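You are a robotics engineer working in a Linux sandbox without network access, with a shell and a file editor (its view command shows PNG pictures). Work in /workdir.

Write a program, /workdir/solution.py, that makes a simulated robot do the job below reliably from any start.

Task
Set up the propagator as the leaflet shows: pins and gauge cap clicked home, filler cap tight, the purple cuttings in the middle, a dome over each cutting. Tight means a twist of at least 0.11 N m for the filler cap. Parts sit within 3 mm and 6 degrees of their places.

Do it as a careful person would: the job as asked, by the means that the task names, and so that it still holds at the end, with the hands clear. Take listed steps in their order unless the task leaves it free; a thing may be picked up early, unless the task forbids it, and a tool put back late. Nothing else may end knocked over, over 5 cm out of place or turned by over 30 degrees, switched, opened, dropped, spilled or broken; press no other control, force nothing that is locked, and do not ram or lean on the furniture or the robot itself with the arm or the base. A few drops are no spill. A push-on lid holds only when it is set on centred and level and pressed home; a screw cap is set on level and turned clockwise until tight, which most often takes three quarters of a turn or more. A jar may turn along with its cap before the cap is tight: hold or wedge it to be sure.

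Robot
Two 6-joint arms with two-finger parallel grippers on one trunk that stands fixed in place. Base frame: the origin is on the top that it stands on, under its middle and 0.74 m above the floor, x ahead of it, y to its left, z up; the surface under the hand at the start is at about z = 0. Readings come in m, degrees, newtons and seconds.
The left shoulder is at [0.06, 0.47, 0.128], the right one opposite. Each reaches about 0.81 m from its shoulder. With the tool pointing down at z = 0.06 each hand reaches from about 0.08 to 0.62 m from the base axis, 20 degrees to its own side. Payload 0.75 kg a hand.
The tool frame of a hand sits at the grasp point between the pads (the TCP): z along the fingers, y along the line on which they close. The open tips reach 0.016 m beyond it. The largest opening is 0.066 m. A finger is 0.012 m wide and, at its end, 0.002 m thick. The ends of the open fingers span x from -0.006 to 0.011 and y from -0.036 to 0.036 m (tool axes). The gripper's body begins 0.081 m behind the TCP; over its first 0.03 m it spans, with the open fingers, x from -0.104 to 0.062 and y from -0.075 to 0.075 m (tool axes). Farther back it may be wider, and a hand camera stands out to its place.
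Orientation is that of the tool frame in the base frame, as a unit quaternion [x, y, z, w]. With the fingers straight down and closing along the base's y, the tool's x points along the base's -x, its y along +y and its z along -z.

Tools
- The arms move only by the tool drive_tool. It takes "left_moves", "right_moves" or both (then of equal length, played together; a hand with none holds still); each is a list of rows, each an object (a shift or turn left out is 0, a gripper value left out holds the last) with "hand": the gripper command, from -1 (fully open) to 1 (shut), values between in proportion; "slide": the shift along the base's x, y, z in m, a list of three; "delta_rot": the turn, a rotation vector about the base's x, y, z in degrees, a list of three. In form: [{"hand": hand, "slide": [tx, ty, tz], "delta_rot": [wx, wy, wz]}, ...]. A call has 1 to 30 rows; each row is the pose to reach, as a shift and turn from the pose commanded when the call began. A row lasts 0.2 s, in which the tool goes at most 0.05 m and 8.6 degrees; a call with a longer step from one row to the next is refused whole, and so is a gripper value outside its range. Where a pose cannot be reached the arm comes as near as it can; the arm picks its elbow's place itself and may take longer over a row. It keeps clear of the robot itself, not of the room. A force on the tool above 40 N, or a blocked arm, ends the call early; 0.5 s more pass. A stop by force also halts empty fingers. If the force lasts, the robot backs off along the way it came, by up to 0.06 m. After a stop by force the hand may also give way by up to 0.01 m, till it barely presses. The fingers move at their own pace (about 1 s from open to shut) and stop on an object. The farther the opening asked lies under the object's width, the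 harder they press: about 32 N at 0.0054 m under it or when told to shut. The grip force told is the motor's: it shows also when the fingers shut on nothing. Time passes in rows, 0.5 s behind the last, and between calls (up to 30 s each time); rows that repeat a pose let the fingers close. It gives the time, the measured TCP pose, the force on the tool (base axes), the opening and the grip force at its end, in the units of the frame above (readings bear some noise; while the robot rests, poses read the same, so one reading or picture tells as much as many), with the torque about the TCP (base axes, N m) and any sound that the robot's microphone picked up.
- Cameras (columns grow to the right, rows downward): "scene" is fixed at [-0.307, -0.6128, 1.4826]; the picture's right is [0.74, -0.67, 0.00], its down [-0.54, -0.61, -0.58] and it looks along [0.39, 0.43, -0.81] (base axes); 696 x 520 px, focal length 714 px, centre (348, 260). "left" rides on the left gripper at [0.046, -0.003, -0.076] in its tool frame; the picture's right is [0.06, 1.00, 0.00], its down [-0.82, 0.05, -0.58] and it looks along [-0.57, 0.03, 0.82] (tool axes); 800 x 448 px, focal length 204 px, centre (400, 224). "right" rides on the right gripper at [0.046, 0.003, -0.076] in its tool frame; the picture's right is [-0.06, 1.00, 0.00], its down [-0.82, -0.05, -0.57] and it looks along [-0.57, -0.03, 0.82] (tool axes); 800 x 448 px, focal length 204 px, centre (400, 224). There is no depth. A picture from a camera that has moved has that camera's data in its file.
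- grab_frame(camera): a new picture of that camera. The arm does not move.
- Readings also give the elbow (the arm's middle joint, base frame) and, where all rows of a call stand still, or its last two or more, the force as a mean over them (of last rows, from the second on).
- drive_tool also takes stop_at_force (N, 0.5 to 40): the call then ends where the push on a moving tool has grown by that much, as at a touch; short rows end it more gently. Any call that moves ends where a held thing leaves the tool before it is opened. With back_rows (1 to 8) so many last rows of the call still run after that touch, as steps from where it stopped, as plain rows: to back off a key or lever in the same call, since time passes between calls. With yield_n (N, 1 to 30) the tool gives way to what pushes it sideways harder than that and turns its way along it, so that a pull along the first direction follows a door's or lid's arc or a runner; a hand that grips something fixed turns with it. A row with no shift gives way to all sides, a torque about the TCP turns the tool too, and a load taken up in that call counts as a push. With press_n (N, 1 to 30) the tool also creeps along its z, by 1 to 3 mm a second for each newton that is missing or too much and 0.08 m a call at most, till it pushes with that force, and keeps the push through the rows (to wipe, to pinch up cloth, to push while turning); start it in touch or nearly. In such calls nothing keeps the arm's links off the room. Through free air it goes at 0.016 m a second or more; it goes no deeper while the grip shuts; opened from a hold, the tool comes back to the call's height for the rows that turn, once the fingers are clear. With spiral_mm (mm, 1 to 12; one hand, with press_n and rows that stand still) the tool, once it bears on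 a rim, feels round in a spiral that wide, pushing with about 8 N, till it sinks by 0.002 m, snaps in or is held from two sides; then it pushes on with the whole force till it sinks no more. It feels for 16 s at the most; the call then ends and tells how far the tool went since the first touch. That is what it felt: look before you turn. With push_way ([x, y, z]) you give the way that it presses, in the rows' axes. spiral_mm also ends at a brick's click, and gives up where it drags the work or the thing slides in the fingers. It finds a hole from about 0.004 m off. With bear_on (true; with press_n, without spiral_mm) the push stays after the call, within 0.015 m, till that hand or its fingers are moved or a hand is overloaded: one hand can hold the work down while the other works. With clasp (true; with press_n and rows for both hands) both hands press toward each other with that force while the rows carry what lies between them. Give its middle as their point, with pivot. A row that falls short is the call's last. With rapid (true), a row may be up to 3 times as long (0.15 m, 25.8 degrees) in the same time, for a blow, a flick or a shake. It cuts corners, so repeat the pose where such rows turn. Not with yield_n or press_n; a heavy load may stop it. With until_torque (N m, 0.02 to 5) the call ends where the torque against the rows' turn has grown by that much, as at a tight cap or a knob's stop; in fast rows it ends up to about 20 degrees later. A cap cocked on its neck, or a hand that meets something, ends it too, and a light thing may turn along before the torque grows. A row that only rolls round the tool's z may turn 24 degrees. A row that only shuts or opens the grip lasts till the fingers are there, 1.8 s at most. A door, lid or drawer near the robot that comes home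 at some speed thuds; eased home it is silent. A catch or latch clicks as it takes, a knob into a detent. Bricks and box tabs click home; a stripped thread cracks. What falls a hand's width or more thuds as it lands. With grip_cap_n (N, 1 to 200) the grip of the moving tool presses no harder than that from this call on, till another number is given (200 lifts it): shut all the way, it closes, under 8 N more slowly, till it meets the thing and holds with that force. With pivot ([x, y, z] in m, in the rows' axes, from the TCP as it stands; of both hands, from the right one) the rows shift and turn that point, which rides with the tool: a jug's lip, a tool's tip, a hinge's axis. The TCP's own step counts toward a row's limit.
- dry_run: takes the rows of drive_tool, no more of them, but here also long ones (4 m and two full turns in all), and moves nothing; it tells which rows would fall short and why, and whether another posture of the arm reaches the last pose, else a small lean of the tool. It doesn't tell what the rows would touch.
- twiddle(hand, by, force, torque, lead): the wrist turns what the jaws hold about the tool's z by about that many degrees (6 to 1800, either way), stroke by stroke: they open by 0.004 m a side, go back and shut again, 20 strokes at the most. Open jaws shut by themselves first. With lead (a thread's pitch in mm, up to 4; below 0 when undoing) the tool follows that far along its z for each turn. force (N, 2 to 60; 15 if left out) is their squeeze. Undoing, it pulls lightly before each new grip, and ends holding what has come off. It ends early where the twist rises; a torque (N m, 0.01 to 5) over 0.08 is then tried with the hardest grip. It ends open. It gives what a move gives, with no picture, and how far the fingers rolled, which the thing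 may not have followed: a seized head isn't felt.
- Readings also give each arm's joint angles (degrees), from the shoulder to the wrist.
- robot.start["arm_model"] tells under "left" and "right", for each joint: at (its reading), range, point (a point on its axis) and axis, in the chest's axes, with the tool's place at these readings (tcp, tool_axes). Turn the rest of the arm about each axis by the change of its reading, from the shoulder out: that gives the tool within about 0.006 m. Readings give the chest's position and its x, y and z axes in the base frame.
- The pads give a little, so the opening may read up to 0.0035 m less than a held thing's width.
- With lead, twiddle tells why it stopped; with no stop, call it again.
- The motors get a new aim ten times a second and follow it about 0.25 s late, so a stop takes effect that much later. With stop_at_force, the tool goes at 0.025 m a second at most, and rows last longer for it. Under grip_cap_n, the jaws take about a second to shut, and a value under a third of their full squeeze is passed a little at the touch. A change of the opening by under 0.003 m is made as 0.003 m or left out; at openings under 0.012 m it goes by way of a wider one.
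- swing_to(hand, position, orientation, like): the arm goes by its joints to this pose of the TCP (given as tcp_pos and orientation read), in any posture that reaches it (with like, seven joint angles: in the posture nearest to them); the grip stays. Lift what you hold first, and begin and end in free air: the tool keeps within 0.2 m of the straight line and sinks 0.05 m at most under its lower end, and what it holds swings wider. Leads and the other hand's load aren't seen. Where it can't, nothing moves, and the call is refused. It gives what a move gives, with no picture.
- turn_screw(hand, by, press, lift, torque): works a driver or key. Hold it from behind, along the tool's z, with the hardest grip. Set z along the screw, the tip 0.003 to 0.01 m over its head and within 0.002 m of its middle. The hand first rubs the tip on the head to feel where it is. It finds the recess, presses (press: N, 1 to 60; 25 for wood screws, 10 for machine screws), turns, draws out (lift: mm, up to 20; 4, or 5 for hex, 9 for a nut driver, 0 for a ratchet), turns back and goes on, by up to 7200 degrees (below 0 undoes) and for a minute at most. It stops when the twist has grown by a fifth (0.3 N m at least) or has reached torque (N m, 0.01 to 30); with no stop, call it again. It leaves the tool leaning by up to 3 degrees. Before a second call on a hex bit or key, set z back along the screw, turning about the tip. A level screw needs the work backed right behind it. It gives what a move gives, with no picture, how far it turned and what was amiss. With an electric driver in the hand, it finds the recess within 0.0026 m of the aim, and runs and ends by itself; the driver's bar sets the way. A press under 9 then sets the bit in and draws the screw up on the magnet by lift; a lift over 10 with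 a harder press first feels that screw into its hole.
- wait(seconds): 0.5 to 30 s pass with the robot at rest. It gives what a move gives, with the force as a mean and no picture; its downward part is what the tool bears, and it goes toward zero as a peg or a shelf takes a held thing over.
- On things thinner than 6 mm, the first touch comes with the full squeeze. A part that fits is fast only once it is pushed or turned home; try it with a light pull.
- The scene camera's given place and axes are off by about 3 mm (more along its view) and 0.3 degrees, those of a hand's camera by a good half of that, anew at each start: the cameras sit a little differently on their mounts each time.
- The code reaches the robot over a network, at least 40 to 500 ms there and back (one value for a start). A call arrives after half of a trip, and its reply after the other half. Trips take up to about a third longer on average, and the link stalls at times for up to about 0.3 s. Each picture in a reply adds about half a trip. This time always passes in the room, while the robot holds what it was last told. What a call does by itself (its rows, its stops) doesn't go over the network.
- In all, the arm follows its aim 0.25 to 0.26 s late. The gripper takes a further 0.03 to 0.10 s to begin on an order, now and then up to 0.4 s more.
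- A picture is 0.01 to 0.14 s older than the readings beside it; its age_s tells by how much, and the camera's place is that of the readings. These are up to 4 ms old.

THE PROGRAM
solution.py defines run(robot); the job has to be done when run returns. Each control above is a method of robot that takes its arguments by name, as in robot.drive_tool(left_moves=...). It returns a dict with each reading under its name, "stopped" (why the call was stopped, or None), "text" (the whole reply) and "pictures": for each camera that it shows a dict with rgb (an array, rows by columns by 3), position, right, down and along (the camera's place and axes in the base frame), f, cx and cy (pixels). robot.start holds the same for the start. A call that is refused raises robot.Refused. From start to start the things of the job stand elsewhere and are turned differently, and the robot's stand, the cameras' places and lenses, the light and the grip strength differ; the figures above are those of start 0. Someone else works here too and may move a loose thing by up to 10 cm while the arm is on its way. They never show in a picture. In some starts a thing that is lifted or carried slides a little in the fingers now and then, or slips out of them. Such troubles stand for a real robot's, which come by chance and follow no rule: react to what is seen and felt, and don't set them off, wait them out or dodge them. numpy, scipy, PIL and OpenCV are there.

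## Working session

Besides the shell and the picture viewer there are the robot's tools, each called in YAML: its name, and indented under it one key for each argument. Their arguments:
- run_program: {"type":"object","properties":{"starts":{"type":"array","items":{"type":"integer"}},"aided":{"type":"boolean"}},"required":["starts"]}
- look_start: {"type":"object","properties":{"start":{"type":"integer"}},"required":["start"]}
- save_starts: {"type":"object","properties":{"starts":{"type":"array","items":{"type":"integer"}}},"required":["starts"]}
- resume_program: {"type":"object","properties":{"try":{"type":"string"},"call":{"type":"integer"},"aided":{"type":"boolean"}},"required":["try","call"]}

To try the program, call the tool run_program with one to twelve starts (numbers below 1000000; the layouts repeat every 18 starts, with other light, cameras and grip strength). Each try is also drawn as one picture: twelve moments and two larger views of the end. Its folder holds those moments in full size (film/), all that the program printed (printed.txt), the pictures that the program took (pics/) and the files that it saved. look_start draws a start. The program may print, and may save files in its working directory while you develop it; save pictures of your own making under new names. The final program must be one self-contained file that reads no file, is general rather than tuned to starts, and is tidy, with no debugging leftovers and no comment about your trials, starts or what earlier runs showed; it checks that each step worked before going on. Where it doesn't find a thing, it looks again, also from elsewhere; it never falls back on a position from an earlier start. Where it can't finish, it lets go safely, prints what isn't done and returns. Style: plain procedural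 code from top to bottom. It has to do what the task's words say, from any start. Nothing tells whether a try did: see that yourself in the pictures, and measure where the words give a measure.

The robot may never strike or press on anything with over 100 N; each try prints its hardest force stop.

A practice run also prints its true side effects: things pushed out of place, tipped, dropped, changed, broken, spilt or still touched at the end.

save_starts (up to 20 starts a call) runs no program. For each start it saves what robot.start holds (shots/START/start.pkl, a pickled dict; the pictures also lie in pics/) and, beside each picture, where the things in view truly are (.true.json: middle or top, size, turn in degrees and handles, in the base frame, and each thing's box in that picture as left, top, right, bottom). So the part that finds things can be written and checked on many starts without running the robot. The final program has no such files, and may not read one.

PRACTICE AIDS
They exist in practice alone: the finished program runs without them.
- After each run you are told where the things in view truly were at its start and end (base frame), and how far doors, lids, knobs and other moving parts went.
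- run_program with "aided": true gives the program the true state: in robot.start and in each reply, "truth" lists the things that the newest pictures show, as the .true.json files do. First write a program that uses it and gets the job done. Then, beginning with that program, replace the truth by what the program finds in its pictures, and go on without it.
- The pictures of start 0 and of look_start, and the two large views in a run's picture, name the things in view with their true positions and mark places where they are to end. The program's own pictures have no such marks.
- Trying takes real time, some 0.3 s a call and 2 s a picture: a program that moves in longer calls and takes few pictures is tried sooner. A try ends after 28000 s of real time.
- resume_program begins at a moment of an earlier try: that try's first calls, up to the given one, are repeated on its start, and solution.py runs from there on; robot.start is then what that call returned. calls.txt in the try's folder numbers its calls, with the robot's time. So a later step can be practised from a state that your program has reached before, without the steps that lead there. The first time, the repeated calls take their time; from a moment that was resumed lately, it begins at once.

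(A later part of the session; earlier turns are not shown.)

```bash
cd /workdir; cat src/b_see.py
```

```text
# ---------------------------------------------------------------- what is believed about arms and parts

world = {}
ARM_SIGMA = np.r_[np.array([1, 1, 1, 1.5, 2, 2]) * DEG, np.array([0, 0.1, 0.15, 0.3, 0.4, 0]) * DEG,
                  [1.5 * MM] * 3, [0.2 * DEG] * 3, [0.3 * MM] * 3, [0.08 * DEG] * 3]
OFFSET, FLEX, MOUNT, SLOP = (np.arange(6) + 6 * k for k in range(4))


def add_unknowns(sigma):
    old = len(world['mean'])
    world['mean'] = np.r_[world['mean'], np.zeros(len(sigma))]
    world['cov'] = np.pad(world['cov'], (0, len(sigma))) + np.diag(np.r_[np.zeros(old), np.square(sigma)])
    return np.arange(old, old + len(sigma))


def loosen(slots, sigma, keep=1.0):
    """Add doubt to some unknowns (a value for each, or a column for each way in which they may be off together),
    keeping only a share of what was known about them."""
    ways = np.diag(sigma) if np.ndim(sigma) == 1 else sigma
    world['mean'][slots] *= keep
    world['cov'][slots] *= keep
    world['cov'][:, slots] *= keep
    world['cov'][np.ix_(slots, slots)] += ways @ ways.T


def doubt(across, up, tilt, yaw):
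    return np.array([across * MM, across * MM, up * MM, tilt * DEG, tilt * DEG, yaw * DEG])


def arm_values(hand, which):
    return world['mean'][world['slots'][hand][which]]


def joint_error(hand, joints):
    return arm_values(hand, OFFSET) + arm_values(hand, FLEX) * chain(hand, joints)[3]


def true_tool(hand, joints):
    return nudged(chain(hand, joints + joint_error(hand, joints))[0], arm_values(hand, SLOP))


def tool_pose(hand):
    return true_tool(hand, read_joints(hand, world['reply']))


def camera_pose(view):
    return true_tool(view['hand'], view['joints']) @ nudged(view['mount'], arm_values(view['hand'], MOUNT))


def new_part(kind, frame, sigma):
    return {'kind': kind, 'frame': frame, 'hand': None, 'slots': add_unknowns(sigma), 'done': False}


def set_part(part, frame, sigma, hand=None):
    """Start the part's estimate afresh: in the base frame or, when held, in that hand's frame."""
    part.update(frame=frame, hand=hand)
    loosen(part['slots'], sigma, keep=0.0)


def own_pose(part):
    return nudged(part['frame'], world['mean'][part['slots']])


def part_pose(part):
    return tool_pose(part['hand']) @ own_pose(part) if part['hand'] else own_pose(part)


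def middle(part):
    return apply(part_pose(part), UP * HEIGHT[part['kind']] / 2)


def coupling(view, origin, part=None, held=False):
    """How the unknowns shift and turn a thing at the origin against the camera."""
    hand, joints = view['hand'], view['joints']
    slots, matrix = world['slots'][hand], np.zeros((6, len(world['mean'])))
    tool, points, lines, load = chain(hand, joints + joint_error(hand, joints))
    axes = np.kron(np.eye(2), tool[:3, :3])

    def about(point):
        return np.hstack([np.eye(6)[:, :3], jacobian(point, np.eye(3), origin)])

    matrix[:, slots[MOUNT]] = -about(camera_pose(view)[:3, 3]) @ axes
    if not held:
        matrix[:, slots[OFFSET]] = -jacobian(points, lines, origin)
        matrix[:, slots[FLEX]] = matrix[:, slots[OFFSET]] * load
        matrix[:, slots[SLOP]] = -about(tool[:3, 3])
    if part:
        matrix[:, part['slots']] = axes if held else np.eye(6)
    return matrix


# ---------------------------------------------------------------- pictures

def project(view, camera, points):
    """Pixels and depths of points."""
    local = (points - camera[:3, 3]) @ camera[:3, :3]
    depth = local[..., 2]
    return local[..., :2] / np.maximum(depth, 1e-3)[..., None] * view['f'] + view['centre'], depth


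def sample(image, pixels):
    size = pixels.shape[:-1] + image.shape[2:]
    if not pixels.size:
        return np.zeros(size)
    grid = pixels.reshape(-1, pixels.shape[-2], 2).astype(np.float32)
    return cv2.remap(image, grid, None, cv2.INTER_LINEAR).reshape(size)


def on_finger(points, side, opening):
    return (points + [0, opening / 2, 0]) * [1, side, 1]


def mask_fingers(view):
    camera = nudged(view['mount'], arm_values(view['hand'], MOUNT))
    free = np.ones(view['rgb'].shape[:2], np.uint8)
    for side in (-1, 1):
        corners = project(view, camera, on_finger(FINGER_OUTLINE, side, view['opening']))[0]
        cv2.fillPoly(free, [np.round(corners).astype(np.int32)], 0)
    view['free'] = cv2.erode(free, np.ones((7, 7)), borderValue=0)
    world['cache'].clear()


def make_view(hand, picture, reply):
    """A picture with its arm's readings, the fingers masked out and the table's colour taken as white."""
    joints = read_joints(hand, reply)
    left, _, right = np.linalg.svd(np.array([picture['right'], picture['down'], picture['along']]).T)
    view = {'hand': hand, 'joints': joints, 'opening': reply[hand + '_width'], 'rgb': picture['rgb'],
            'f': picture['f'], 'centre': np.array([picture['cx'], picture['cy']]) - 0.5,
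            'mount': inverse(chain(hand, joints)[0]) @ pose(picture['position'], left @ right)}
    mask_fingers(view)
    spots = np.dstack(np.meshgrid(np.arange(0.0, 0.56, 0.008), np.arange(-0.4, 0.56, 0.008), [0.0]))
    pixels = project(view, camera_pose(view), spots)[0]
    colours = sample(view['rgb'], pixels)[sample(view['free'], pixels) > 0].astype(float)
    if len(colours) < 50:
        colours = view['rgb'][view['free'] > 0].astype(float)
    level = colours.min(1)
    view['white'] = np.median(colours[level >= 0.75 * np.percentile(level, 92)], 0).astype(np.float32)
    return view


def ramp(value, zero, one):
    return np.clip((value - zero) / (one - zero), 0, 1)


def likeness(view, colour):
    """An image that is near 1 where the picture has this colour; the newest view's images are kept."""
    cache = world['cache']
    if cache.get('view') is not view:
        cache.clear()
        balanced = cv2.GaussianBlur(view['rgb'].astype(np.float32), (0, 0), 0.7) / view['white']
        cache.update(view=view, balanced=balanced, logs=np.log(balanced + 0.04))
    if colour not in cache:
        logs = cache['logs']
        red, blue, light = logs[..., 0] - logs[..., 1], logs[..., 2] - logs[..., 1], logs.mean(2)
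        cache[colour] = view['free'] * {
            'white': lambda: light / 0.15,
            'grey': lambda: ramp(light, -0.3, -0.55) * ramp(light, -1.7, -1.3) * ramp(red, 0.1, 0.0) * ramp(blue, -0.05, 0.05),
            'dark': lambda: ramp(light, -0.4, -1.0),
            'black': lambda: ramp(light, -0.6, -1.0) * ramp(abs(red), 0.3, 0.15) * ramp(abs(blue), 0.4, 0.25),
            'blue': lambda: ramp(blue, 0.2, 0.45) * ramp(red, -0.1, -0.3),
            'green': lambda: ramp(red, -0.2, -0.5) * ramp(blue, 0.05, -0.1) * ramp(blue - red, -0.4, -0.15),
            'ring': lambda: (-red - 0.5 * light) / 0.3,
            'rim': lambda: -(red + blue) / 0.4,
            'clear': lambda: ramp(red, -0.03, -0.12) * ramp(blue, 0.05, -0.02),
            'glass': lambda: likeness(view, 'clear'),
            'red': lambda: ramp(red + blue, 0.3, 0.8) * ramp(blue, 0.15, 0.0),
            'pink': lambda: ramp(red, 0.05, 0.35),
            'orange': lambda: ramp(red, 0.3, 0.55) * ramp(blue, 0.1, -0.1) * ramp(red, 1.2, 1.0),
            'brown': lambda: ramp(light, -0.75, -1.5) * ramp(red, -0.05, 0.05) * ramp(red, 0.55, 0.38) * ramp(blue, 0.3, 0.15),
            'purple': lambda: ramp(red, 0.2, 0.45) * ramp(blue, 0.2, 0.45),
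            'lime': lambda: ramp(red, -0.03, -0.15) * ramp(red - blue, 0.15, 0.5),
            'leaf': lambda: likeness(view, 'purple') + likeness(view, 'lime'),
            'table': lambda: ramp(light, -0.6, -0.35) * ramp(abs(red), 0.16, 0.08) * ramp(abs(blue), 0.22, 0.12),
        }[colour]().astype(np.float32)
    return cache[colour]


# ---------------------------------------------------------------- matching edges

def pose_in_view(part, view):
    """The part's pose when the picture was taken; a cutting's soft plug is squashed by the fingers."""
    if not part['hand']:
        return own_pose(part)
    squash = np.clip(view['opening'] / RADIUS['cutting'] / 2, 0.7, 1) if part['kind'] == 'cutting' else 1
    return true_tool(view['hand'], view['joints']) @ np.diag([1, squash, 1, 1]) @ own_pose(part)


def in_rack(kind, frame):
    return kind in RACKED_SHAPE and frame[2, 2] > 0.9 and abs(frame[2, 3] - RACK_FLOOR) < RACK_FLOOR / 2


def visible_lines(body, opaque, eye, pixel):
    """A body's edges as seen from the eye: points, directions out of the part, and the colour inside."""
    lines = contours(body, eye, 3 * pixel)
    points, reach = lines[:, :3], norm(lines[:, :3] - eye, axis=1)
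    across = unit(np.cross(points - eye, lines[:, 3:]))
    offsets = np.array([-1.8 * pixel, -0.05 * MM, 0.05 * MM, 1.8 * pixel])
    rays = unit(points + offsets[:, None, None] * across - eye).reshape(-1, 3)
    depth, colour = (values.reshape(4, -1) for values in cast(body, eye, rays))
    ahead = depth[1:3] - reach
    seen = (ahead.min(0) > -3 * MM) & (ahead.max(0) > -0.3 * MM) & (abs(ahead).min(0) < 3 * MM)
    seen &= (abs(ahead.sum(0)) > 0.04 * MM) & (colour[0] == colour[1]) & (colour[2] == colour[3])
    if body is not opaque:
        seen &= (colour[1] != colour[2]) & (cast(opaque, eye, unit(points - eye))[0] > reach)
    flip = (abs(ahead[1]) < abs(ahead[0])) & (colour[1] != 'white') | (colour[2] == 'white')
    inside = np.where((colour[1] == colour[2]) | (colour[1:3] == 'thread').any(0), '', np.where(flip, colour[2], colour[1]))
    seen &= ~np.isin(inside, ('side', 'leaf', 'thread', 'glass'))
    return points[seen], np.where(flip[:, None], -across, across)[seen], lines[seen, 3:], inside[seen]


def unhidden_lines(part, frame, view):
    """The edges that this view should show of a part at this pose. Leaves may hide a cutting's plug."""
    kind, camera = part['kind'], camera_pose(view)
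    eye = apply(inverse(frame), camera[:3, 3])
    pixel = norm(eye - UP * HEIGHT[kind] / 2) / view['f']
    opaque = (RACKED_SHAPE if in_rack(kind, frame) else SHAPE)[kind]
    found = [visible_lines(body, opaque, eye, pixel) for body in (opaque, CLEAR_SHAPE.get(kind)) if body]
    for z, radius in RINGS.get(kind, ()):
        line = circle(0, z * MM, radius * MM, 3 * pixel)
        rays = unit(line[:, :3] - eye)
        line = line[((rays * line[:, :3])[:, :2].sum(1) < 0) & (cast(SHAPE[kind], eye, rays)[0] == 9)]
        found.append((line[:, :3], unit(np.cross(line[:, :3] - eye, line[:, 3:])), line[:, 3:], ['ring'] * len(line)))
    points, across, tangents, inside = (np.concatenate(column) for column in zip(*found))
    points = apply(frame, points)
    seen = np.ones(len(points), bool)
    if kind == 'cutting':
        seen = sample(likeness(view, 'leaf'), project(view, camera, points)[0]) < 0.4
    reach, rays = norm(points - camera[:3, 3], axis=1), unit(points - camera[:3, 3])
    for other in world['parts']:
        if other is not part and other['hand'] in (None, view['hand']) and len(points):
            back = inverse(pose_in_view(other, view))
            eye, local = apply(back, camera[:3, 3]), rays @ back[:3, :3].T
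            near = norm(np.cross(local, eye), axis=1) < np.hypot(HEIGHT[other['kind']], RADIUS[other['kind']])
            if near.any():
                seen[near] &= cast(SHAPE[other['kind']], eye, local[near])[0] > reach[near] - 1.5 * MM
    return points[seen], across[seen] @ frame[:3, :3].T, tangents[seen] @ frame[:3, :3].T, inside[seen]


def seat(site):
    return pose([site[1] * MM, 0, site[2] * MM])


def part_edges(part, view):
    """The part's edges in a view. Those of the tube and the uncovered pots in the deck count as the deck's own."""
    frame = pose_in_view(part, view)
    found = [unhidden_lines(part, frame, view)]
    covered = [other['site'][1] for other in world['parts'] if other['done'] and other['kind'] == 'dome']
    for other in world['parts']:
        if part['kind'] == 'deck' and other['done'] and other['kind'] in ('pot', 'tube') and other['site'][1] not in covered:
            found.append([column[::2] for column in unhidden_lines(other, frame @ seat(other['site']), view)])
    return in_picture(view, frame[:3, 3], *(np.concatenate(column) for column in zip(*found)))


def finger_edges(view):
    tool = true_tool(view['hand'], view['joints'])
    eye, lines = camera_pose(view)[:3, 3], []
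    for side in (-1, 1):
        ends = apply(tool, on_finger(FINGER_EDGES, side, view['opening']))
        for edge in ends:
            outwards = np.cross(edge[0] - eye, edge[1] - edge[0]) @ (edge[0] - ends.mean((0, 1))) > 0
            lines.append(segment(*(edge if outwards else edge[::-1]), 1.5 * MM))
    points, tangents = np.hsplit(np.vstack(lines), 2)
    return in_picture(view, tool[:3, 3], points, unit(np.cross(points - eye, tangents)), tangents, np.full(len(points), 'dark'))


def in_picture(view, origin, points, across, tangents, inside):
    """Edges as pixels and normals, with how they move for a shift and turn about the origin."""
    camera = camera_pose(view)
    pixels, depth = project(view, camera, points)
    keep = (depth > 0.01) & (sample(view['free'], pixels) > 0)
    pixels, depth, points = pixels[keep], depth[keep], points[keep]
    slope = view['f'] * camera[:3, :2].T - (pixels - view['centre'])[:, :, None] * camera[:3, 2]
    slope /= depth[:, None, None]
    normals = unit(np.einsum('nij,nj->ni', slope, tangents[keep]))[:, ::-1] * [1, -1]
    normals *= np.sign(np.einsum('ni,nij,nj->n', normals, slope, across[keep]))[:, None]
    motion = np.concatenate([slope, np.cross((points - origin)[:, None], slope)], 2)
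    return {'pixels': pixels, 'normals': normals, 'motion': motion, 'inside': inside[keep], 'points': points}


def importance(edges):
    """Weights that let the few edge points at the ends of a slim part count like the many along its sides."""
    if 'grey' in edges['inside'] or 'white' in edges['inside']:
        weights = np.ones(len(edges['inside']))
    else:
        weights = np.exp(6 * (edges['normals'] @ edges['normals'].T - 1)).sum(1) ** -0.8
    return weights / weights.mean()


def contrast(view, edges, pixels, blur=0.0):
    """For outline points at these pixels: how much more the inside has the part's colour than the outside."""
    values = np.zeros(pixels.shape[:-1])
    for colour in set(edges['inside']) - {''}:
        which, image = edges['inside'] == colour, likeness(view, colour)
        if blur > 0.7:
            image = cv2.GaussianBlur(image, (0, 0), blur)
        out, at = edges['normals'][which] * max(1.5, blur), pixels[..., which, :]
        if colour == 'ring':
            value = sample(image, at) - (sample(image, at - 1.3 * out) + sample(image, at + 1.3 * out)) / 2
        else:
            value = sample(image, at - out) - sample(image, at + out)
        values[..., which] = value
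    return values


def rough_match(view, edges, spread):
    """The shift and turn, within about the given covariance, that lays the outline on the part's colour."""
    random, best, weight = np.random.default_rng(0), np.zeros(6), inverse(spread + 1e-12 * np.eye(6))
    edges = {key: values[::len(values) // 150 + 1] for key, values in edges.items()}
    spread, counts = 2 * spread, importance(edges)
    for _ in range(7):
        wander = np.sqrt(np.einsum('nij,jk,nik->n', edges['motion'], spread, edges['motion']).mean())
        if wander < 0.8:
            break
        tries = best + random.normal(size=(500, 6)) @ np.linalg.cholesky(spread + 1e-14 * np.eye(6)).T
        pixels = edges['pixels'] + np.einsum('nij,kj->kni', edges['motion'], tries)
        score = np.clip(contrast(view, edges, pixels, min(wander / 4, 6)), -1, 1) @ counts
        score *= np.exp(-0.01 * np.einsum('ki,ij,kj->k', tries, weight, tries))
        elite = tries[np.argsort(-score)[:25]]
        best, spread = elite[:10].mean(0), np.cov(elite.T) + 0.05 * spread
    return best


def edge_offsets(view, edges, reach):
    """How far along its normal each edge point finds an edge in the picture, and how clear that is."""
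    steps = np.arange(-reach - 1, reach + 1.01, 0.5)
    pixels = edges['pixels'] + steps[:, None, None] * edges['normals']
    likeness(view, 'table')
    image = world['cache']['balanced']
    half = 0.7 * edges['normals']
    strength = norm(sample(image, pixels + half) - sample(image, pixels - half), axis=2)
    coloured = contrast(view, edges, pixels)
    strength = np.where(edges['inside'] == 'ring', np.maximum(0.3 * coloured, 0), strength)
    coloured = np.maximum(coloured, contrast(view, dict(edges, normals=2 * edges['normals']), pixels))
    plain = (edges['inside'] == '') + 0.7 * np.isin(edges['inside'], ('grey', 'black', 'clear'))
    fits = np.maximum(ramp(coloured, 0.0, 0.3), plain)
    before, peak, after = strength[:-2], strength[1:-1], strength[2:]
    level = np.clip(sample(image, edges['pixels']).mean(1) / 0.5, 0.5, 1)
    clear = ((peak >= before) & (peak > after)) * ramp(peak / level, 0.025, 0.08) * fits[1:-1]
    index = (clear * np.sqrt(peak) * np.exp(-(steps[1:-1, None] / reach) ** 2)).argmax(0), np.arange(peak.shape[1])
    bend = np.minimum(before[index] - 2 * peak[index] + after[index], -1e-6)
    return steps[1:-1][index[0]] + 0.25 * np.clip((before[index] - after[index]) / bend, -1, 1), clear[index]


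def match(view, part=None, reaches=(3, 2, 1.5, 1.5), least=0.0, rough=True):
    """Fit a part (or else the fingers) to the view. Returns the share of its outline that was found,
    or None if too little of it is in view; the belief is changed only if that share reaches least."""
    prior, cov = world['mean'].copy(), world['cov']

    def linearise():
        frame = pose_in_view(part, view) if part else true_tool(view['hand'], view['joints'])
        edges = part_edges(part, view) if part else finger_edges(view)
        return edges, coupling(view, frame[:3, 3], part, held=not part or bool(part['hand']))

    edges, link = linearise()
    if len(edges['pixels']) < 12:
        return None
    spread = link @ cov @ link.T
    if rough:
        world['mean'] = prior + cov @ link.T @ np.linalg.solve(spread, rough_match(view, edges, spread))
    for reach in reaches:
        edges, link = linearise()
        if len(edges['pixels']) < 12:
            world['mean'] = prior
            return None
        (offsets, clear), counts = edge_offsets(view, edges, reach), importance(edges)
        rows = np.einsum('ni,nij->nj', edges['normals'], edges['motion'])
        spread, so_far, step = link @ cov @ link.T, link @ (world['mean'] - prior), np.zeros(6)
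        for scale in (reach, reach / 2, reach / 3):
            weights = counts * clear / (1 + ((offsets - rows @ step) / scale) ** 2) ** 2
            weights *= 1 / 0.3 ** 2 / (1 + weights.sum() / 30)
            info = rows.T @ (rows * weights[:, None])
            gain = inverse(info @ spread + np.eye(6))
            pull = gain @ (rows.T @ (weights * offsets) + info @ so_far)
            step = spread @ pull - so_far
        world['mean'] = prior + cov @ link.T @ pull
    counts *= np.where(np.isin(edges['inside'], ('', 'clear')), 0.25, 1.0)
    share = counts @ (clear * (abs(offsets - rows @ step) < 1)) / max(counts.sum(), 8)
    if share < least:
        world['mean'] = prior
    else:
        cov = cov - cov @ link.T @ gain @ info @ link @ cov
        world['cov'] = (cov + cov.T) / 2
    return share


def begin_view(view):
    """The arm's unmodelled error fades with the way it has gone since its last picture."""
    hand = view['hand']
    keep = np.exp(-norm(view['joints'] - world['seen from'].get(hand, 9)) / 0.3)
    loosen(world['slots'][hand][SLOP], ARM_SIGMA[SLOP] * np.sqrt(1 - keep ** 2), keep)
    world['seen from'][hand] = view['joints']


def reset_world():
    world.clear()
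    world.update(mean=np.zeros(0), cov=np.zeros((0, 0)), parts=[], cache={}, arms={}, tried=[], snapped=False)
    world.update({'seen from': {}, 'open view': {}, 'base lost': False})
    world['slots'] = {hand: add_unknowns(ARM_SIGMA) for hand in HANDS}
```

```bash
cd /workdir; cat src/c_find.py
```

```text
# ---------------------------------------------------------------- finding things

COUNT = {'deck': 1, 'trough': 1, 'pin': 2, 'filler cap': 1, 'tube': 1, 'float': 1, 'gauge cap': 1,
         'pot': 4, 'cutting': 4, 'dome': 4}
# The tilts of its axis at which a part can rest on the table.
TILTS = {'deck': [0], 'trough': [0], 'pin': [90], 'filler cap': [0], 'tube': [0, 86], 'float': [0, 90],
         'gauge cap': [0, 90], 'pot': [0, 68], 'cutting': [0, 90], 'dome': [0, 90]}
CELL, FARTHEST = 2 * MM, 0.6
TABLE_X, TABLE_Y = CELL * np.arange(-48, 372), CELL * np.arange(-240, 378)


def resting(kind, tilt, yaw=0.0, place=(0, 0)):
    """The pose of a part on the table with its middle over a place."""
    axes = turn(UP * yaw) @ turn([0, tilt * DEG, 0])
    size = SHAPE[kind]['size'][SHAPE[kind]['colour'] != 'hole']
    lowest = (size[:, 1:3] * np.cos(tilt * DEG) - size[:, 3:5] * np.sin(tilt * DEG)).min() if tilt else 0.0
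    return pose([*(place - axes[:2, 2] * HEIGHT[kind] / 2), -lowest], axes)


def resting_doubt(kind, tilt, across):
    if tilt:
        return doubt(across, 0.3, 1.5, 2.5 * across)
    return doubt(across, 0.3, 1.2, 1) if kind in RACKED_SHAPE else doubt(across, 0.05, 0.1, 0.5 * across)


def floor_maps(views, layers):
    """For each (colour, height): how well the views agree that this colour is at that height over the table."""
    sums = {layer: np.zeros((2, len(TABLE_X), len(TABLE_Y)), np.float32) for layer in layers}
    for view in views:
        camera = camera_pose(view)
        for colour, height in layers:
            plane = np.column_stack([[0, CELL, 0], [CELL, 0, 0], [TABLE_X[0], TABLE_Y[0], height] - camera[:3, 3]])
            lens = np.array([[view['f'], 0, view['centre'][0]], [0, view['f'], view['centre'][1]], [0, 0, 1]])
            mapping = lens @ camera[:3, :3].T @ plane
            free, like = (cv2.warpPerspective(image, mapping, (len(TABLE_Y), len(TABLE_X)),
                                              flags=cv2.INTER_LINEAR | cv2.WARP_INVERSE_MAP)
                          for image in (view['free'], np.clip(likeness(view, colour), -2, 2)))
            dx, dy, dz = TABLE_X[:, None] - camera[0, 3], TABLE_Y - camera[1, 3], height - camera[2, 3]
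            ahead = dx * camera[0, 2] + dy * camera[1, 2] + dz * camera[2, 2] > 0
            weight = free * ahead / (dx ** 2 + dy ** 2 + dz ** 2) ** 1.5
            sums[colour, height] += [like * weight, weight]
    return {layer: total / (weight + 5) for layer, (total, weight) in sums.items()}


def cross_sections(kind, tilt, level):
    """For each colour of a resting part: (colour, height) and a stencil of its widest cross-section."""
    frame, sections = resting(kind, tilt), {}
    count = int(np.hypot(HEIGHT[kind] / 2, RADIUS[kind]) / CELL) + 6
    x, y = np.mgrid[-count:count + 1, -count:count + 1] * CELL
    for body in filter(None, (SHAPE[kind], CLEAR_SHAPE.get(kind))):
        for colour in set(body['colour']) - {'hole', 'side', 'rim', 'thread', 'pink'}:
            size = body['size'][body['colour'] == colour]
            height = apply(frame, UP * size[size[:, 3:].sum(1).argmax(), 1:3].mean())[2]
            own = {key: values[np.isin(body['colour'], (colour, 'hole'))] for key, values in body.items()}
            inside = contains(own, apply(inverse(frame), np.dstack([x, y, height + 0 * x])))
            around = ndimage.binary_dilation(inside, iterations=4) & ~ndimage.binary_dilation(inside)
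            sections[colour, round(height + level, 3)] = (inside / inside.sum() - around / around.sum()).astype(np.float32)
    return sections


def sightings(views, kinds, near=None, level=0.0):
    """Where the views show the colour and footprint of a part that rests at this level: (kind, pose, doubt)."""
    stances = {(kind, tilt): cross_sections(kind, tilt, level) for kind in kinds for tilt in TILTS[kind]}
    maps, found = floor_maps(views, {layer for sections in stances.values() for layer in sections}), []
    for (kind, tilt), sections in stances.items():
        long = SHAPE[kind]['box'].any()
        yaws = np.arange(0, 180, 2.0) if long else np.arange(0, 360, 15.0) if tilt else [0.0]
        best, best_yaw = np.zeros((2, len(TABLE_X), len(TABLE_Y)), np.float32)
        for yaw in yaws:
            score = np.mean([cv2.filter2D(maps[layer], -1, ndimage.rotate(stencil, yaw, reshape=False, order=1))
                             for layer, stencil in sections.items()], 0)
            best_yaw, best = np.where(score > best, yaw, best_yaw), np.maximum(score, best)
        best *= (TABLE_X[:, None] < FARTHEST) & (TABLE_Y > -0.38)
        if near is not None:
            best *= np.hypot(TABLE_X[:, None] - near[0], TABLE_Y - near[1]) < 0.2
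        peaks = np.argwhere((best == ndimage.maximum_filter(best, 13)) & (best > 0.13))
        for i, j in sorted(peaks, key=lambda peak: -best[tuple(peak)])[:1 if long else COUNT[kind] + 4]:
            yaw = best_yaw[i, j]
            for yaw in [yaw - 180] if kind == 'trough' else [yaw, yaw - 180] if tilt or long else [0]:
                frame = resting(kind, tilt, yaw * DEG, (TABLE_X[i], TABLE_Y[j]))
                for height in [level] + [RACK_FLOOR] * (kind in RACKED_SHAPE and not tilt):
                    found.append((kind, shifted(frame, UP * height), resting_doubt(kind, tilt, 2)))
    return found


def remember():
    return world['mean'].copy(), world['cov'].copy()


def recall(memory):
    world['mean'], world['cov'] = memory[0].copy(), memory[1].copy()


def clearest_views(part, views, most):
    """The nearest views that have the part's middle in the open."""
    ranked = []
    for view in views:
        camera = camera_pose(view)
        pixel, depth = project(view, camera, middle(part)[None])
        if depth[0] > 0.02 and sample(view['free'], pixel)[0]:
            ranked.append((norm(middle(part) - camera[:3, 3]), len(ranked), view))
    return [view for _, _, view in sorted(ranked)[:most]]


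def leaf_shares(part, views):
    """How much of the place of a cutting's leaves looks purple, and how much green."""
    spots = apply(part_pose(part), np.mgrid[-4:5:4, -4:5:4, 65:91:5].reshape(3, -1).T * MM)
    votes, seen = np.zeros(2), 1.0
    for view in clearest_views(part, views, 5):
        pixels = project(view, camera_pose(view), spots)[0]
        votes += [sample(likeness(view, colour), pixels).sum() for colour in ('purple', 'lime')]
        seen += sample(view['free'], pixels).sum()
    return votes / seen


def end_share(deck, views):
    """How well the filler neck and the tube's hole fit, which alone tell the deck's ends apart."""
    found = [[0.0]]
    for view in clearest_views(deck, views, 6):
        edges = part_edges(deck, view)
        if len(edges['points']):
            offsets, clear = edge_offsets(view, edges, 1.5)
            local = apply(inverse(own_pose(deck)), edges['points'])
            found.append((clear * (abs(offsets) < 1))[np.hypot(abs(local[:, 0]) - TUBE_X * MM, local[:, 1]) < 0.012])
    return np.concatenate(found).mean()


def try_sighting(kind, frame, sigma, views):
    """How well a sighting's whole shape fits the views, and its sharpened pose. The belief stays as it was."""
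    memory, shares = remember(), []
    part = new_part(kind, frame, sigma)
    for view in clearest_views(part, views, 7):
        begin_view(view)
        share = match(view, part, (2, 1.5), least=0.4)
        shares += [] if share is None else [share]
        if len(shares) == 4 or len(shares) == 2 and max(shares) < 0.25:
            break
    frame, shares = own_pose(part), sorted(shares)
    quality = np.mean(shares[-3:]) * (1 if len(shares) > 1 else 0.8) if shares else 0.0
    if kind == 'cutting':
        quality = (0.15 + 0.85 * quality) * ramp(leaf_shares(part, views).max(), 0.3, 0.55)
    if kind == 'deck':
        quality = (quality + end_share(part, views)) / 2
    recall(memory)
    return quality, frame


def overlap(part, other):
    """Whether two parts claim the same spot on the table."""
    if other['done'] or {'trough', 'deck'} & {part['kind'], other['kind']}:
        return part['kind'] == other['kind'] and norm(middle(part) - middle(other)) < 1.2 * RADIUS[part['kind']]
    return norm(middle(part) - middle(other)) < 0.7 * (RADIUS[part['kind']] + RADIUS[other['kind']]) + 8 * MM


def of_kind(kind):
    return [part for part in world['parts'] if part['kind'] == kind]


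def missing_kinds():
    return [kind for kind in COUNT if len(of_kind(kind)) < COUNT[kind]]


def find_parts(views, kinds, near=None, hints=()):
    """Add the missing parts of these kinds that the views show, the best fitting first."""
    tried = [(*try_sighting(kind, frame, sigma, views), kind, sigma)
             for kind, frame, sigma in [*sightings(views, kinds, near), *hints]]
    for quality, frame, kind, sigma in sorted(tried, key=lambda entry: -entry[0]):
        if quality > 0.42 and kind in missing_kinds():
            part = new_part(kind, frame, 0.75 * sigma)
            if not any(overlap(part, other) for other in world['parts']):
                part.update(quality=quality, purple=kind == 'cutting' and np.argmax(leaf_shares(part, views)) == 0)
                world['parts'].append(part)


def calibrate_on_fingers(views):
    """The fingers stand still in a hand's pictures, dark against what is mostly behind them.
    They tell how its camera sits, which is least sure along its line of sight."""
    still = dict(views[0], rgb=np.percentile([view['rgb'] for view in views], 65, axis=0), free=np.ones_like(views[0]['free']))
    loosen(world['slots'][still['hand']][MOUNT], np.r_[3 * MM * still['mount'][:3, 2], 0, 0, 0][:, None])
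    for reaches in ((5, 3, 2, 1.5), (2, 1.5)):
        match(still, None, reaches, least=0.6)
    for view in views:
        mask_fingers(view)


def calibrate_on_deck(views):
    """Bring the cameras' first large errors down by the deck alone, always taking the best view next."""
    seeds = []
    for view in [view for view in views if view['hand'] == 'left'][:4]:
        for kind, frame, _ in sightings([view], ['deck']):
            memory = remember()
            part = new_part(kind, frame, doubt(15, 0.05, 0.1, 3))
            share = match(view, part, (5, 3, 2, 1.5)) or 0
            seeds.append((share * np.sqrt(len(part_edges(part, view)['pixels'])), len(seeds), frame))
            recall(memory)
    if not seeds:
        return False
    deck = new_part('deck', max(seeds)[2], doubt(15, 0.05, 0.1, 3))
    for hand in HANDS:
        waiting = [view for view in views if view['hand'] == hand]
        while waiting:
            gains = []
            for view in waiting:
                memory = remember()
                share = match(view, deck, (5, 3, 2, 1.5)) or 0
                gains.append((share > 0.5) * share ** 3 * np.sqrt(len(part_edges(deck, view)['pixels'])))
                recall(memory)
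            if max(gains) == 0:
                break
            view = waiting.pop(int(np.argmax(gains)))
            begin_view(view)
            match(view, deck, (5, 3, 2, 1.5), least=0.5)
    return True


def refine(view, parts, reach=0.4):
    """Match the nearer of these parts in a view."""
    begin_view(view)
    eye = camera_pose(view)[:3, 3]
    for part in sorted(parts, key=lambda part: norm(middle(part) - eye) - RADIUS[part['kind']]):
        if norm(middle(part) - eye) < reach:
            match(view, part, (2, 1.5), least=0.55)


# ---------------------------------------------------------------- the room left by other things

VOXEL = 3 * CELL
LEAFLET_SLOPE, LEAFLET_HEIGHT = np.tan(60 * DEG), 0.29


def carved_heights(views):
    """The heights of whatever else stands on the table: space that no view shows to be empty."""
    centres = np.stack(np.meshgrid(TABLE_X[1::3], TABLE_Y[1::3], np.arange(VOXEL / 2, 0.14, VOXEL), indexing='ij'), -1)
    bare = np.argwhere(floor_maps(views, [('table', 0.0)])['table', 0.0] > 0.7)
    rim = cv2.convexHull(bare.astype(np.int32))[:, 0] * CELL + [TABLE_X[0], TABLE_Y[0]]
    rim = np.vstack([segment([*a, 0], [*b, 0], 0.01)[:, :3] for a, b in zip(rim, np.roll(rim, 1, 0))])
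    empty, filled = np.zeros((2,) + centres.shape[:3], np.float32)
    for view in views:
        camera = camera_pose(view)
        telling = np.zeros_like(view['free'])
        for value, points in [(1, rim)] + [(0, apply(part_pose(part), hull_points(part['kind'], 3 * MM)))
                                           for part in world['parts']]:
            pixels, depth = project(view, camera, points)
            if (depth > 0.01).sum() > 2:
                cv2.fillConvexPoly(telling, cv2.convexHull(pixels[depth > 0.01].astype(np.int32)), value)
        table = cv2.erode(likeness(view, 'table'), np.ones((2, 2)))
        pixels, depth = project(view, camera, centres)
        pixels = pixels.reshape(len(pixels), -1, 2)
        weight = (depth > 0.01) / np.maximum(norm(centres - camera[:3, 3], axis=3) / 0.3, 1) ** 3
        empty += weight * sample(table, pixels).reshape(weight.shape)
        filled += weight * sample((1 - table) * telling * view['free'], pixels).reshape(weight.shape)
    solid = (filled > 1.0) & (empty < 0.25)
    solid = np.logical_and.accumulate(ndimage.binary_closing(np.pad(solid, 2, 'edge'))[2:-2, 2:-2, 2:-2], 2)
    return np.kron(ndimage.binary_opening(solid, np.ones((2, 2, 1))).sum(2) * VOXEL, np.ones((3, 3)))


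def printed_points(views):
    """Places of marks that two views both show."""
    seen, points = [], [np.zeros((0, 3))]
    for view in views:
        grey = np.clip((view['rgb'] / view['white']).mean(2) * 200, 0, 255).astype(np.uint8)
        keys, marks = cv2.SIFT_create(1500, contrastThreshold=0.02).detectAndCompute(grey, view['free'])
        if not keys:
            continue
        camera, spots = camera_pose(view), (np.array([key.pt for key in keys]) - view['centre']) / view['f']
        eye, rays = camera[:3, 3], unit(np.column_stack([spots, np.ones(len(spots))])) @ camera[:3, :3].T
        for other_eye, other_rays, other_marks in seen:
            if 0.05 < norm(other_eye - eye) < 0.35:
                pairs = cv2.BFMatcher(crossCheck=True).match(marks, other_marks)
                pairs = np.array([(p.queryIdx, p.trainIdx) for p in pairs if p.distance < 250], int).reshape(-1, 2)
                first, second = rays[pairs[:, 0]], other_rays[pairs[:, 1]]
                normal = np.cross(first, second)
                sine = np.maximum(norm(normal, axis=1), 1e-6)
                reach = (np.cross(other_eye - eye, second) * normal).sum(1) / sine ** 2
                meet = (abs(normal @ (other_eye - eye)) < 1.5 * MM * sine) & (reach > 0.1) & (sine > 0.17)
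                points.append(eye + first[meet] * reach[meet, None])
        seen.append((eye, rays, marks))
    return np.vstack(points)


def leaflet_heights(views):
    """The leaflets are as white as the table, so they are found by their print: many marks in one leaning plane."""
    points = printed_points(views)
    points = points[(points[:, 0] > 0.45) & (points[:, 2] > 0.02) & (points[:, 2] < LEAFLET_HEIGHT)]
    for part in world['parts']:
        points = points[norm(points[:, :2] - middle(part)[:2], axis=1) > 0.035]
    feet, sides = points[:, 0] - points[:, 2] / LEAFLET_SLOPE, points[:, 1]
    heights = np.zeros((len(TABLE_X), len(TABLE_Y)))
    for foot, side in zip(feet, sides):
        beside = abs(sides - side) < 0.04
        if (beside & (abs(feet - foot) < 2.5 * MM)).sum() > max(6, 0.25 * beside.sum()):
            strip = abs(TABLE_Y - side) < 0.035
            slope = np.clip((TABLE_X[:, None] - foot) * LEAFLET_SLOPE, 0, LEAFLET_HEIGHT)
            heights[:, strip] = np.maximum(heights[:, strip], slope)
    return heights


def solid_points(solid, margin=0.0):
    """Points around one solid of a part, in the part's frame."""
    colour, (is_box, x, z0, z1, a, b) = solid[0], np.array(solid[1]) * MM
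    points = []
    for z in np.linspace(z0 - margin, z1 + margin, int((z1 - z0) / 0.02) + 2):
        if is_box:
            points += [[along, side * (b + margin), z] for along in np.linspace(-a - margin, a + margin, 19)
                       for side in (-1, 0, 1)]
        else:
            radius = np.interp(z, (z0, z1), (a, b)) + margin + (colour == 'leaf') * 4 * MM
            points += list(circle(x, z, radius, 0.01)[:, :3])
    return np.array(points)


def hull_points(kind, margin=0.0):
    return np.vstack([solid_points(solid, margin) for solid in SOLIDS[kind] + CLEAR_SOLIDS.get(kind, [])
                      if solid[0] != 'hole'])


def understand(views):
    """From the first round of pictures: the cameras' errors, the parts and the room."""
    for hand in HANDS:
        calibrate_on_fingers([view for view in views if view['hand'] == hand])
    if not calibrate_on_deck(views):
        return
    for _ in range(2):
        find_parts(views, missing_kinds())
        for view in views:
            refine(view, world['parts'])
    world['room'] = np.maximum(carved_heights(views), leaflet_heights(views))
```

```bash
cd /workdir; cat src/[a-z]_*.py > solution.py; python -c "import ast;ast.parse(open('solution.py').read())"; python -m pyflakes solution.py 2>&1 | head; grep -n "open(\|pickle\|truth" solution.py; awk 'length>130' solution.py | wc -l; cp solution.py runs/good_036.py
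```

```text
python3.13: No module named pyflakes
0
```

run_program:
  starts: [46,47,67,50,52,53]

```text
start 46: the program ran to its end; ended at 1048 s after 1028 calls; force stops 0; side effects: none; picture: runs/036_start46/film.png
truly, at the start (base frame, m): propagator trough middle [0.33, 0.196, 0.03], turned -86.0 degrees; propagator deck middle [0.235, 0.192, 0.013], turned -92.0 degrees; wick pot middle [0.14, 0.27, 0.02], turned 93.0 degrees; green cutting middle [0.329, 0.458, 0.055], turned 89.0 degrees; plant dome middle [0.462, 0.383, 0.046], turned 178.0 degrees; wick pot middle [0.565, -0.128, 0.02], turned 95.0 degrees; purple cutting middle [0.263, 0.458, 0.055], turned 169.0 degrees; plant dome middle [0.475, 0.273, 0.046], turned -85.0 degrees; wick pot middle [0.382, -0.04, 0.02], turned -102.0 degrees; purple cutting middle [0.395, 0.457, 0.055], turned -111.0 degrees; plant dome middle [0.487, 0.169, 0.046], turned -74.0 degrees; wick pot middle [0.482, -0.066, 0.02], turned -139.0 degrees; green cutting middle [0.461, 0.456, 0.055], turned -31.0 degrees; plant dome middle [0.467, 0.054, 0.046], turned 112.0 degrees; gauge tube middle [0.423, -0.212, 0.036], turned 144.0 degrees; gauge float middle [0.423, -0.147, 0.048], turned 89.0 degrees
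truly, at the end (base frame, m): propagator trough middle [0.33, 0.196, 0.03], turned -86.0 degrees; propagator deck middle [0.33, 0.196, 0.065], turned -87.0 degrees; wick pot middle [0.14, 0.27, 0.02], turned 93.0 degrees; green cutting middle [0.329, 0.458, 0.055], turned 89.0 degrees; plant dome middle [0.462, 0.383, 0.046], turned 178.0 degrees; wick pot middle [0.565, -0.128, 0.02], turned 95.0 degrees; purple cutting middle [0.263, 0.458, 0.055], turned 169.0 degrees; plant dome middle [0.475, 0.273, 0.046], turned -85.0 degrees; wick pot middle [0.382, -0.04, 0.02], turned -102.0 degrees; purple cutting middle [0.395, 0.457, 0.055], turned -111.0 degrees; plant dome middle [0.487, 0.169, 0.046], turned -74.0 degrees; wick pot middle [0.482, -0.066, 0.02], turned -139.0 degrees; green cutting middle [0.461, 0.456, 0.055], turned -31.0 degrees; plant dome middle [0.467, 0.054, 0.046], turned 112.0 degrees; gauge tube middle [0.423, -0.212, 0.036], turned 144.0 degrees; gauge float middle [0.423, -0.147, 0.048], turned 89.0 degrees
the pin is not where it was; trying again
the left arm did not get through; trying again
the left arm did not get through; trying again
the left arm did not get through; trying again
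the left arm did not get through; trying again
the left arm did not get through; trying again
the left arm did not get through; trying again
the left arm did not get through; trying again
the left arm did not get through; trying again
the left arm did not get through; trying again
the left arm did not get through; trying again
the left arm did not get through; trying again
the left arm did not get through; trying again
the left arm did not get through; trying again
the left arm did not get through; trying again
the left arm did not get through; trying again
there is no clear grasp on the filler cap; trying again
the filler cap cannot be put in its place
not done: filler cap, tube, float, gauge cap, pot, pot, pot, pot, cutting, cutting, cutting, cutting, dome, dome, dome, dome

start 47: the program ran to its end; ended at 1741 s after 1104 calls; force stops 0; side effects: none; picture: runs/036_start47/film.png
truly, at the start (base frame, m): propagator trough middle [0.333, 0.198, 0.03], turned -89.0 degrees; propagator deck middle [0.245, 0.187, 0.013], turned -89.0 degrees; wick pot middle [0.482, -0.175, 0.02], turned -131.0 degrees; green cutting middle [0.31, 0.428, 0.055], turned 90.0 degrees; plant dome middle [0.464, 0.282, 0.046], turned -110.0 degrees; wick pot middle [0.252, -0.048, 0.02], turned 178.0 degrees; purple cutting middle [0.084, 0.33, 0.05], turned 124.0 degrees; plant dome middle [0.511, 0.51, 0.046], turned 38.0 degrees; wick pot middle [0.363, -0.024, 0.02], turned -86.0 degrees; purple cutting middle [0.376, 0.428, 0.055], turned -110.0 degrees; plant dome middle [0.464, 0.156, 0.046], turned 169.0 degrees; wick pot middle [0.487, -0.067, 0.02], turned -15.0 degrees; green cutting middle [0.442, 0.428, 0.055], turned -30.0 degrees; plant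 dome middle [0.47, 0.026, 0.046], turned -180.0 degrees; gauge tube middle [0.145, 0.169, 0.036], turned -156.0 degrees; gauge float middle [0.405, -0.115, 0.048], turned 96.0 degrees
truly, at the end (base frame, m): propagator trough middle [0.333, 0.198, 0.03], turned -89.0 degrees; propagator deck middle [0.333, 0.198, 0.065], turned -89.0 degrees; wick pot middle [0.335, 0.111, 0.062], turned 17.0 degrees; green cutting middle [0.332, 0.286, 0.096], turned 60.0 degrees; plant dome middle [0.33, 0.285, 0.117], turned -109.0 degrees; wick pot middle [0.332, 0.227, 0.062], turned -148.0 degrees; purple cutting middle [0.334, 0.169, 0.096], turned 140.0 degrees; plant dome middle [0.335, 0.111, 0.117], turned -6.0 degrees; wick pot middle [0.331, 0.285, 0.062], turned -105.0 degrees; purple cutting middle [0.332, 0.226, 0.096], turned -170.0 degrees; plant dome middle [0.331, 0.227, 0.117], turned 155.0 degrees; wick pot middle [0.333, 0.169, 0.062], turned 46.0 degrees; green cutting middle [0.335, 0.112, 0.096], turned -102.0 degrees; plant dome middle [0.333, 0.17, 0.117], turned -178.0 degrees; gauge tube middle [0.336, 0.064, 0.052], turned 139.0 degrees; gauge float middle [0.335, 0.063, 0.063], turned 82.0 degrees
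the filler cap is tight: 0.33 N m after 550 degrees
the propagator is set up

start 67: the program ran to its end; ended at 1702 s after 1070 calls; force stops 0; side effects: none; picture: runs/036_start67/film.png
truly, at the start (base frame, m): propagator trough middle [0.299, 0.146, 0.03], turned -89.0 degrees; propagator deck middle [0.193, 0.133, 0.013], turned 87.0 degrees; wick pot middle [0.009, 0.105, 0.02], turned 169.0 degrees; green cutting middle [0.27, 0.371, 0.055], turned 89.0 degrees; plant dome middle [0.394, 0.194, 0.046], turned 163.0 degrees; wick pot middle [0.168, -0.108, 0.02], turned 107.0 degrees; purple cutting middle [0.07, 0.331, 0.05], turned 103.0 degrees; plant dome middle [0.344, 0.445, 0.046], turned 154.0 degrees; wick pot middle [0.423, -0.226, 0.02], turned 133.0 degrees; purple cutting middle [0.336, 0.371, 0.055], turned -111.0 degrees; plant dome middle [0.419, 0.118, 0.046], turned 106.0 degrees; wick pot middle [0.418, -0.147, 0.02], turned -77.0 degrees; green cutting middle [0.402, 0.37, 0.055], turned -31.0 degrees; plant dome middle [0.405, -0.003, 0.046], turned 26.0 degrees; gauge tube middle [0.14, -0.177, 0.036], turned 165.0 degrees; gauge float middle [0.334, -0.181, 0.048], turned 89.0 degrees
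truly, at the end (base frame, m): propagator trough middle [0.299, 0.145, 0.03], turned -89.0 degrees; propagator deck middle [0.299, 0.145, 0.065], turned -89.0 degrees; wick pot middle [0.297, 0.233, 0.062], turned -174.0 degrees; green cutting middle [0.297, 0.234, 0.096], turned 94.0 degrees; plant dome middle [0.296, 0.233, 0.117], turned 164.0 degrees; wick pot middle [0.297, 0.174, 0.062], turned 121.0 degrees; purple cutting middle [0.299, 0.115, 0.096], turned 104.0 degrees; plant dome middle [0.301, 0.058, 0.117], turned 94.0 degrees; wick pot middle [0.3, 0.058, 0.062], turned 18.0 degrees; purple cutting middle [0.298, 0.173, 0.096], turned -80.0 degrees; plant dome middle [0.297, 0.174, 0.117], turned 106.0 degrees; wick pot middle [0.299, 0.115, 0.062], turned -16.0 degrees; green cutting middle [0.301, 0.058, 0.096], turned -106.0 degrees; plant dome middle [0.299, 0.115, 0.117], turned 26.0 degrees; gauge tube middle [0.301, 0.011, 0.052], turned -131.0 degrees; gauge float middle [0.301, 0.012, 0.063], turned 74.0 degrees
the filler cap is tight: 0.27 N m after 560 degrees
the propagator is set up

start 50: the program ran to its end; ended at 1796 s after 1056 calls; force stops 0; side effects: none; picture: runs/036_start50/film.png
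truly, at the start (base frame, m): propagator trough middle [0.331, 0.189, 0.03], turned -91.0 degrees; propagator deck middle [0.206, 0.105, 0.013], turned 96.0 degrees; wick pot middle [0.09, -0.132, 0.02], turned 67.0 degrees; green cutting middle [0.31, 0.428, 0.055], turned 90.0 degrees; plant dome middle [0.52, 0.53, 0.046], turned -58.0 degrees; wick pot middle [0.331, -0.05, 0.02], turned 92.0 degrees; purple cutting middle [0.073, 0.259, 0.05], turned -95.0 degrees; plant dome middle [0.484, 0.242, 0.046], turned -54.0 degrees; wick pot middle [0.474, -0.1, 0.02], turned -89.0 degrees; purple cutting middle [0.376, 0.428, 0.055], turned -110.0 degrees; plant dome middle [0.436, 0.133, 0.046], turned 44.0 degrees; wick pot middle [0.548, -0.089, 0.02], turned 106.0 degrees; green cutting middle [0.499, 0.416, 0.05], turned 68.0 degrees; plant dome middle [0.434, 0.036, 0.046], turned 148.0 degrees; gauge tube middle [0.359, -0.186, 0.036], turned -53.0 degrees; gauge float middle [0.397, -0.118, 0.048], turned 88.0 degrees
truly, at the end (base frame, m): propagator trough middle [0.331, 0.189, 0.03], turned -91.0 degrees; propagator deck middle [0.331, 0.189, 0.065], turned -91.0 degrees; wick pot middle [0.329, 0.102, 0.062], turned 97.0 degrees; green cutting middle [0.332, 0.277, 0.096], turned 71.0 degrees; plant dome middle [0.329, 0.103, 0.117], turned -119.0 degrees; wick pot middle [0.332, 0.277, 0.062], turned 90.0 degrees; purple cutting middle [0.331, 0.161, 0.096], turned -81.0 degrees; plant dome middle [0.332, 0.276, 0.117], turned -56.0 degrees; wick pot middle [0.331, 0.219, 0.062], turned -30.0 degrees; purple cutting middle [0.331, 0.218, 0.096], turned -171.0 degrees; plant dome middle [0.331, 0.22, 0.117], turned 42.0 degrees; wick pot middle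 [0.33, 0.161, 0.062], turned -164.0 degrees; green cutting middle [0.33, 0.102, 0.096], turned -53.0 degrees; plant dome middle [0.331, 0.161, 0.117], turned 147.0 degrees; gauge tube middle [0.327, 0.055, 0.052], turned 34.0 degrees; gauge float middle [0.327, 0.055, 0.063], turned 69.0 degrees
the filler cap is tight: 0.25 N m after 560 degrees
the propagator is set up

start 52: the program ran to its end; ended at 1552 s after 1009 calls; force stops 0; side effects: none; picture: runs/036_start52/film.png
truly, at the start (base frame, m): propagator trough middle [0.329, 0.139, 0.03], turned -93.0 degrees; propagator deck middle [0.241, 0.172, 0.013], turned -89.0 degrees; wick pot middle [0.497, -0.146, 0.02], turned -63.0 degrees; green cutting middle [0.31, 0.428, 0.055], turned 90.0 degrees; plant dome middle [0.434, 0.201, 0.046], turned -70.0 degrees; wick pot middle [0.12, -0.013, 0.02], turned 18.0 degrees; purple cutting middle [0.047, 0.332, 0.05], turned -18.0 degrees; plant dome middle [0.436, 0.512, 0.046], turned 52.0 degrees; wick pot middle [0.36, -0.204, 0.02], turned -80.0 degrees; purple cutting middle [0.376, 0.428, 0.055], turned -110.0 degrees; plant dome middle [0.419, -0.037, 0.046], turned 87.0 degrees; wick pot middle [0.579, -0.11, 0.02], turned -116.0 degrees; green cutting middle [0.442, 0.428, 0.055], turned -30.0 degrees; plant dome middle [0.483, 0.063, 0.046], turned -27.0 degrees; gauge tube middle [0.468, -0.214, 0.036], turned -172.0 degrees; gauge float middle [0.403, -0.132, 0.048], turned 90.0 degrees
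truly, at the end (base frame, m): propagator trough middle [0.329, 0.139, 0.03], turned -93.0 degrees; propagator deck middle [0.33, 0.139, 0.065], turned -93.0 degrees; wick pot middle [0.332, 0.168, 0.062], turned -97.0 degrees; green cutting middle [0.335, 0.226, 0.096], turned 56.0 degrees; plant dome middle [0.334, 0.226, 0.117], turned -88.0 degrees; wick pot middle [0.335, 0.226, 0.062], turned 44.0 degrees; purple cutting middle [0.327, 0.11, 0.096], turned -22.0 degrees; plant dome middle [0.325, 0.051, 0.117], turned -11.0 degrees; wick pot middle [0.328, 0.109, 0.062], turned -112.0 degrees; purple cutting middle [0.331, 0.167, 0.096], turned -174.0 degrees; plant dome middle [0.328, 0.109, 0.117], turned 113.0 degrees; wick pot middle [0.325, 0.051, 0.062], turned -79.0 degrees; green cutting middle [0.324, 0.051, 0.096], turned -117.0 degrees; plant dome middle [0.332, 0.168, 0.117], turned 165.0 degrees; gauge tube middle [0.323, 0.006, 0.052], turned -71.0 degrees; deck pin middle [0.339, 0.305, 0.066], turned -101.0 degrees
the filler cap is tight: 0.28 N m after 550 degrees
the propagator is set up

start 53: the program ran to its end; ended at 1514 s after 1122 calls; force stops 0; side effects: none; picture: runs/036_start53/film.png
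truly, at the start (base frame, m): propagator trough middle [0.333, 0.188, 0.03], turned -90.0 degrees; propagator deck middle [0.238, 0.188, 0.013], turned -90.0 degrees; wick pot middle [0.165, 0.166, 0.02], turned 81.0 degrees; green cutting middle [0.315, 0.419, 0.055], turned 86.0 degrees; plant dome middle [0.443, 0.183, 0.046], turned -84.0 degrees; wick pot middle [0.346, -0.044, 0.02], turned 67.0 degrees; purple cutting middle [0.087, 0.328, 0.05], turned 148.0 degrees; plant dome middle [0.439, 0.497, 0.046], turned -15.0 degrees; wick pot middle [0.493, -0.029, 0.02], turned 148.0 degrees; purple cutting middle [0.381, 0.414, 0.055], turned -114.0 degrees; plant dome middle [0.454, 0.318, 0.046], turned 147.0 degrees; wick pot middle [0.478, 0.05, 0.02], turned 2.0 degrees; green cutting middle [0.447, 0.409, 0.055], turned -34.0 degrees; plant dome middle [0.407, 0.102, 0.046], turned 95.0 degrees; gauge tube middle [0.352, -0.209, 0.036], turned 98.0 degrees; gauge float middle [0.406, -0.116, 0.048], turned 94.0 degrees
truly, at the end (base frame, m): propagator trough middle [0.333, 0.187, 0.03], turned -90.0 degrees; propagator deck middle [0.333, 0.187, 0.065], turned -90.0 degrees; wick pot middle [0.333, 0.274, 0.062], turned 98.0 degrees; green cutting middle [0.333, 0.273, 0.096], turned 54.0 degrees; plant dome middle [0.332, 0.216, 0.117], turned -99.0 degrees; wick pot middle [0.333, 0.159, 0.062], turned 68.0 degrees; purple cutting middle [0.333, 0.159, 0.096], turned 149.0 degrees; plant dome middle [0.333, 0.099, 0.117], turned -60.0 degrees; wick pot middle [0.333, 0.099, 0.062], turned 105.0 degrees; purple cutting middle [0.333, 0.215, 0.096], turned -174.0 degrees; plant dome middle [0.333, 0.275, 0.117], turned 132.0 degrees; wick pot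 middle [0.333, 0.215, 0.062], turned 168.0 degrees; green cutting middle [0.333, 0.099, 0.096], turned -109.0 degrees; plant dome middle [0.333, 0.16, 0.117], turned 80.0 degrees; gauge tube middle [0.333, 0.052, 0.052], turned -163.0 degrees; gauge float middle [0.333, 0.052, 0.063], turned 80.0 degrees
the pin is not where it was; trying again
the filler cap is tight: 0.24 N m after 540 degrees
the propagator is set up
```

```bash
cd /workdir; ls runs/036_start46 runs/036_start46/film; ls runs/036_start46/pics | wc -l; wc -l runs/036_start46/calls.txt; grep -n -i "stop\|reach\|short" runs/036_start46/calls.txt | head -20 | cut -c1-250; sed -n 200,215p runs/036_start46/calls.txt | cut -c1-200
```

```text
runs/036_start46:
calls.txt
film
film.png
pics
printed.txt
solution.py

runs/036_start46/film:
00_0s.png
01_39s.png
02_78s.png
03_107s.png
04_178s.png
05_247s.png
06_351s.png
07_495s.png
08_678s.png
09_794s.png
10_934s.png
11_1048s.png
280
1028 runs/036_start46/calls.txt
200 305.7 s dry_run
201 307.2 s drive_tool
202 313.9 s drive_tool
203 316.0 s drive_tool
204 317.1 s wait
205 317.1 s grab_frame
206 319.1 s drive_tool
207 321.6 s drive_tool
208 323.2 s drive_tool
209 327.5 s drive_tool
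210 328.5 s wait
211 328.6 s grab_frame
212 331.0 s drive_tool
213 332.1 s wait
214 332.1 s grab_frame
215 337.0 s drive_tool
```

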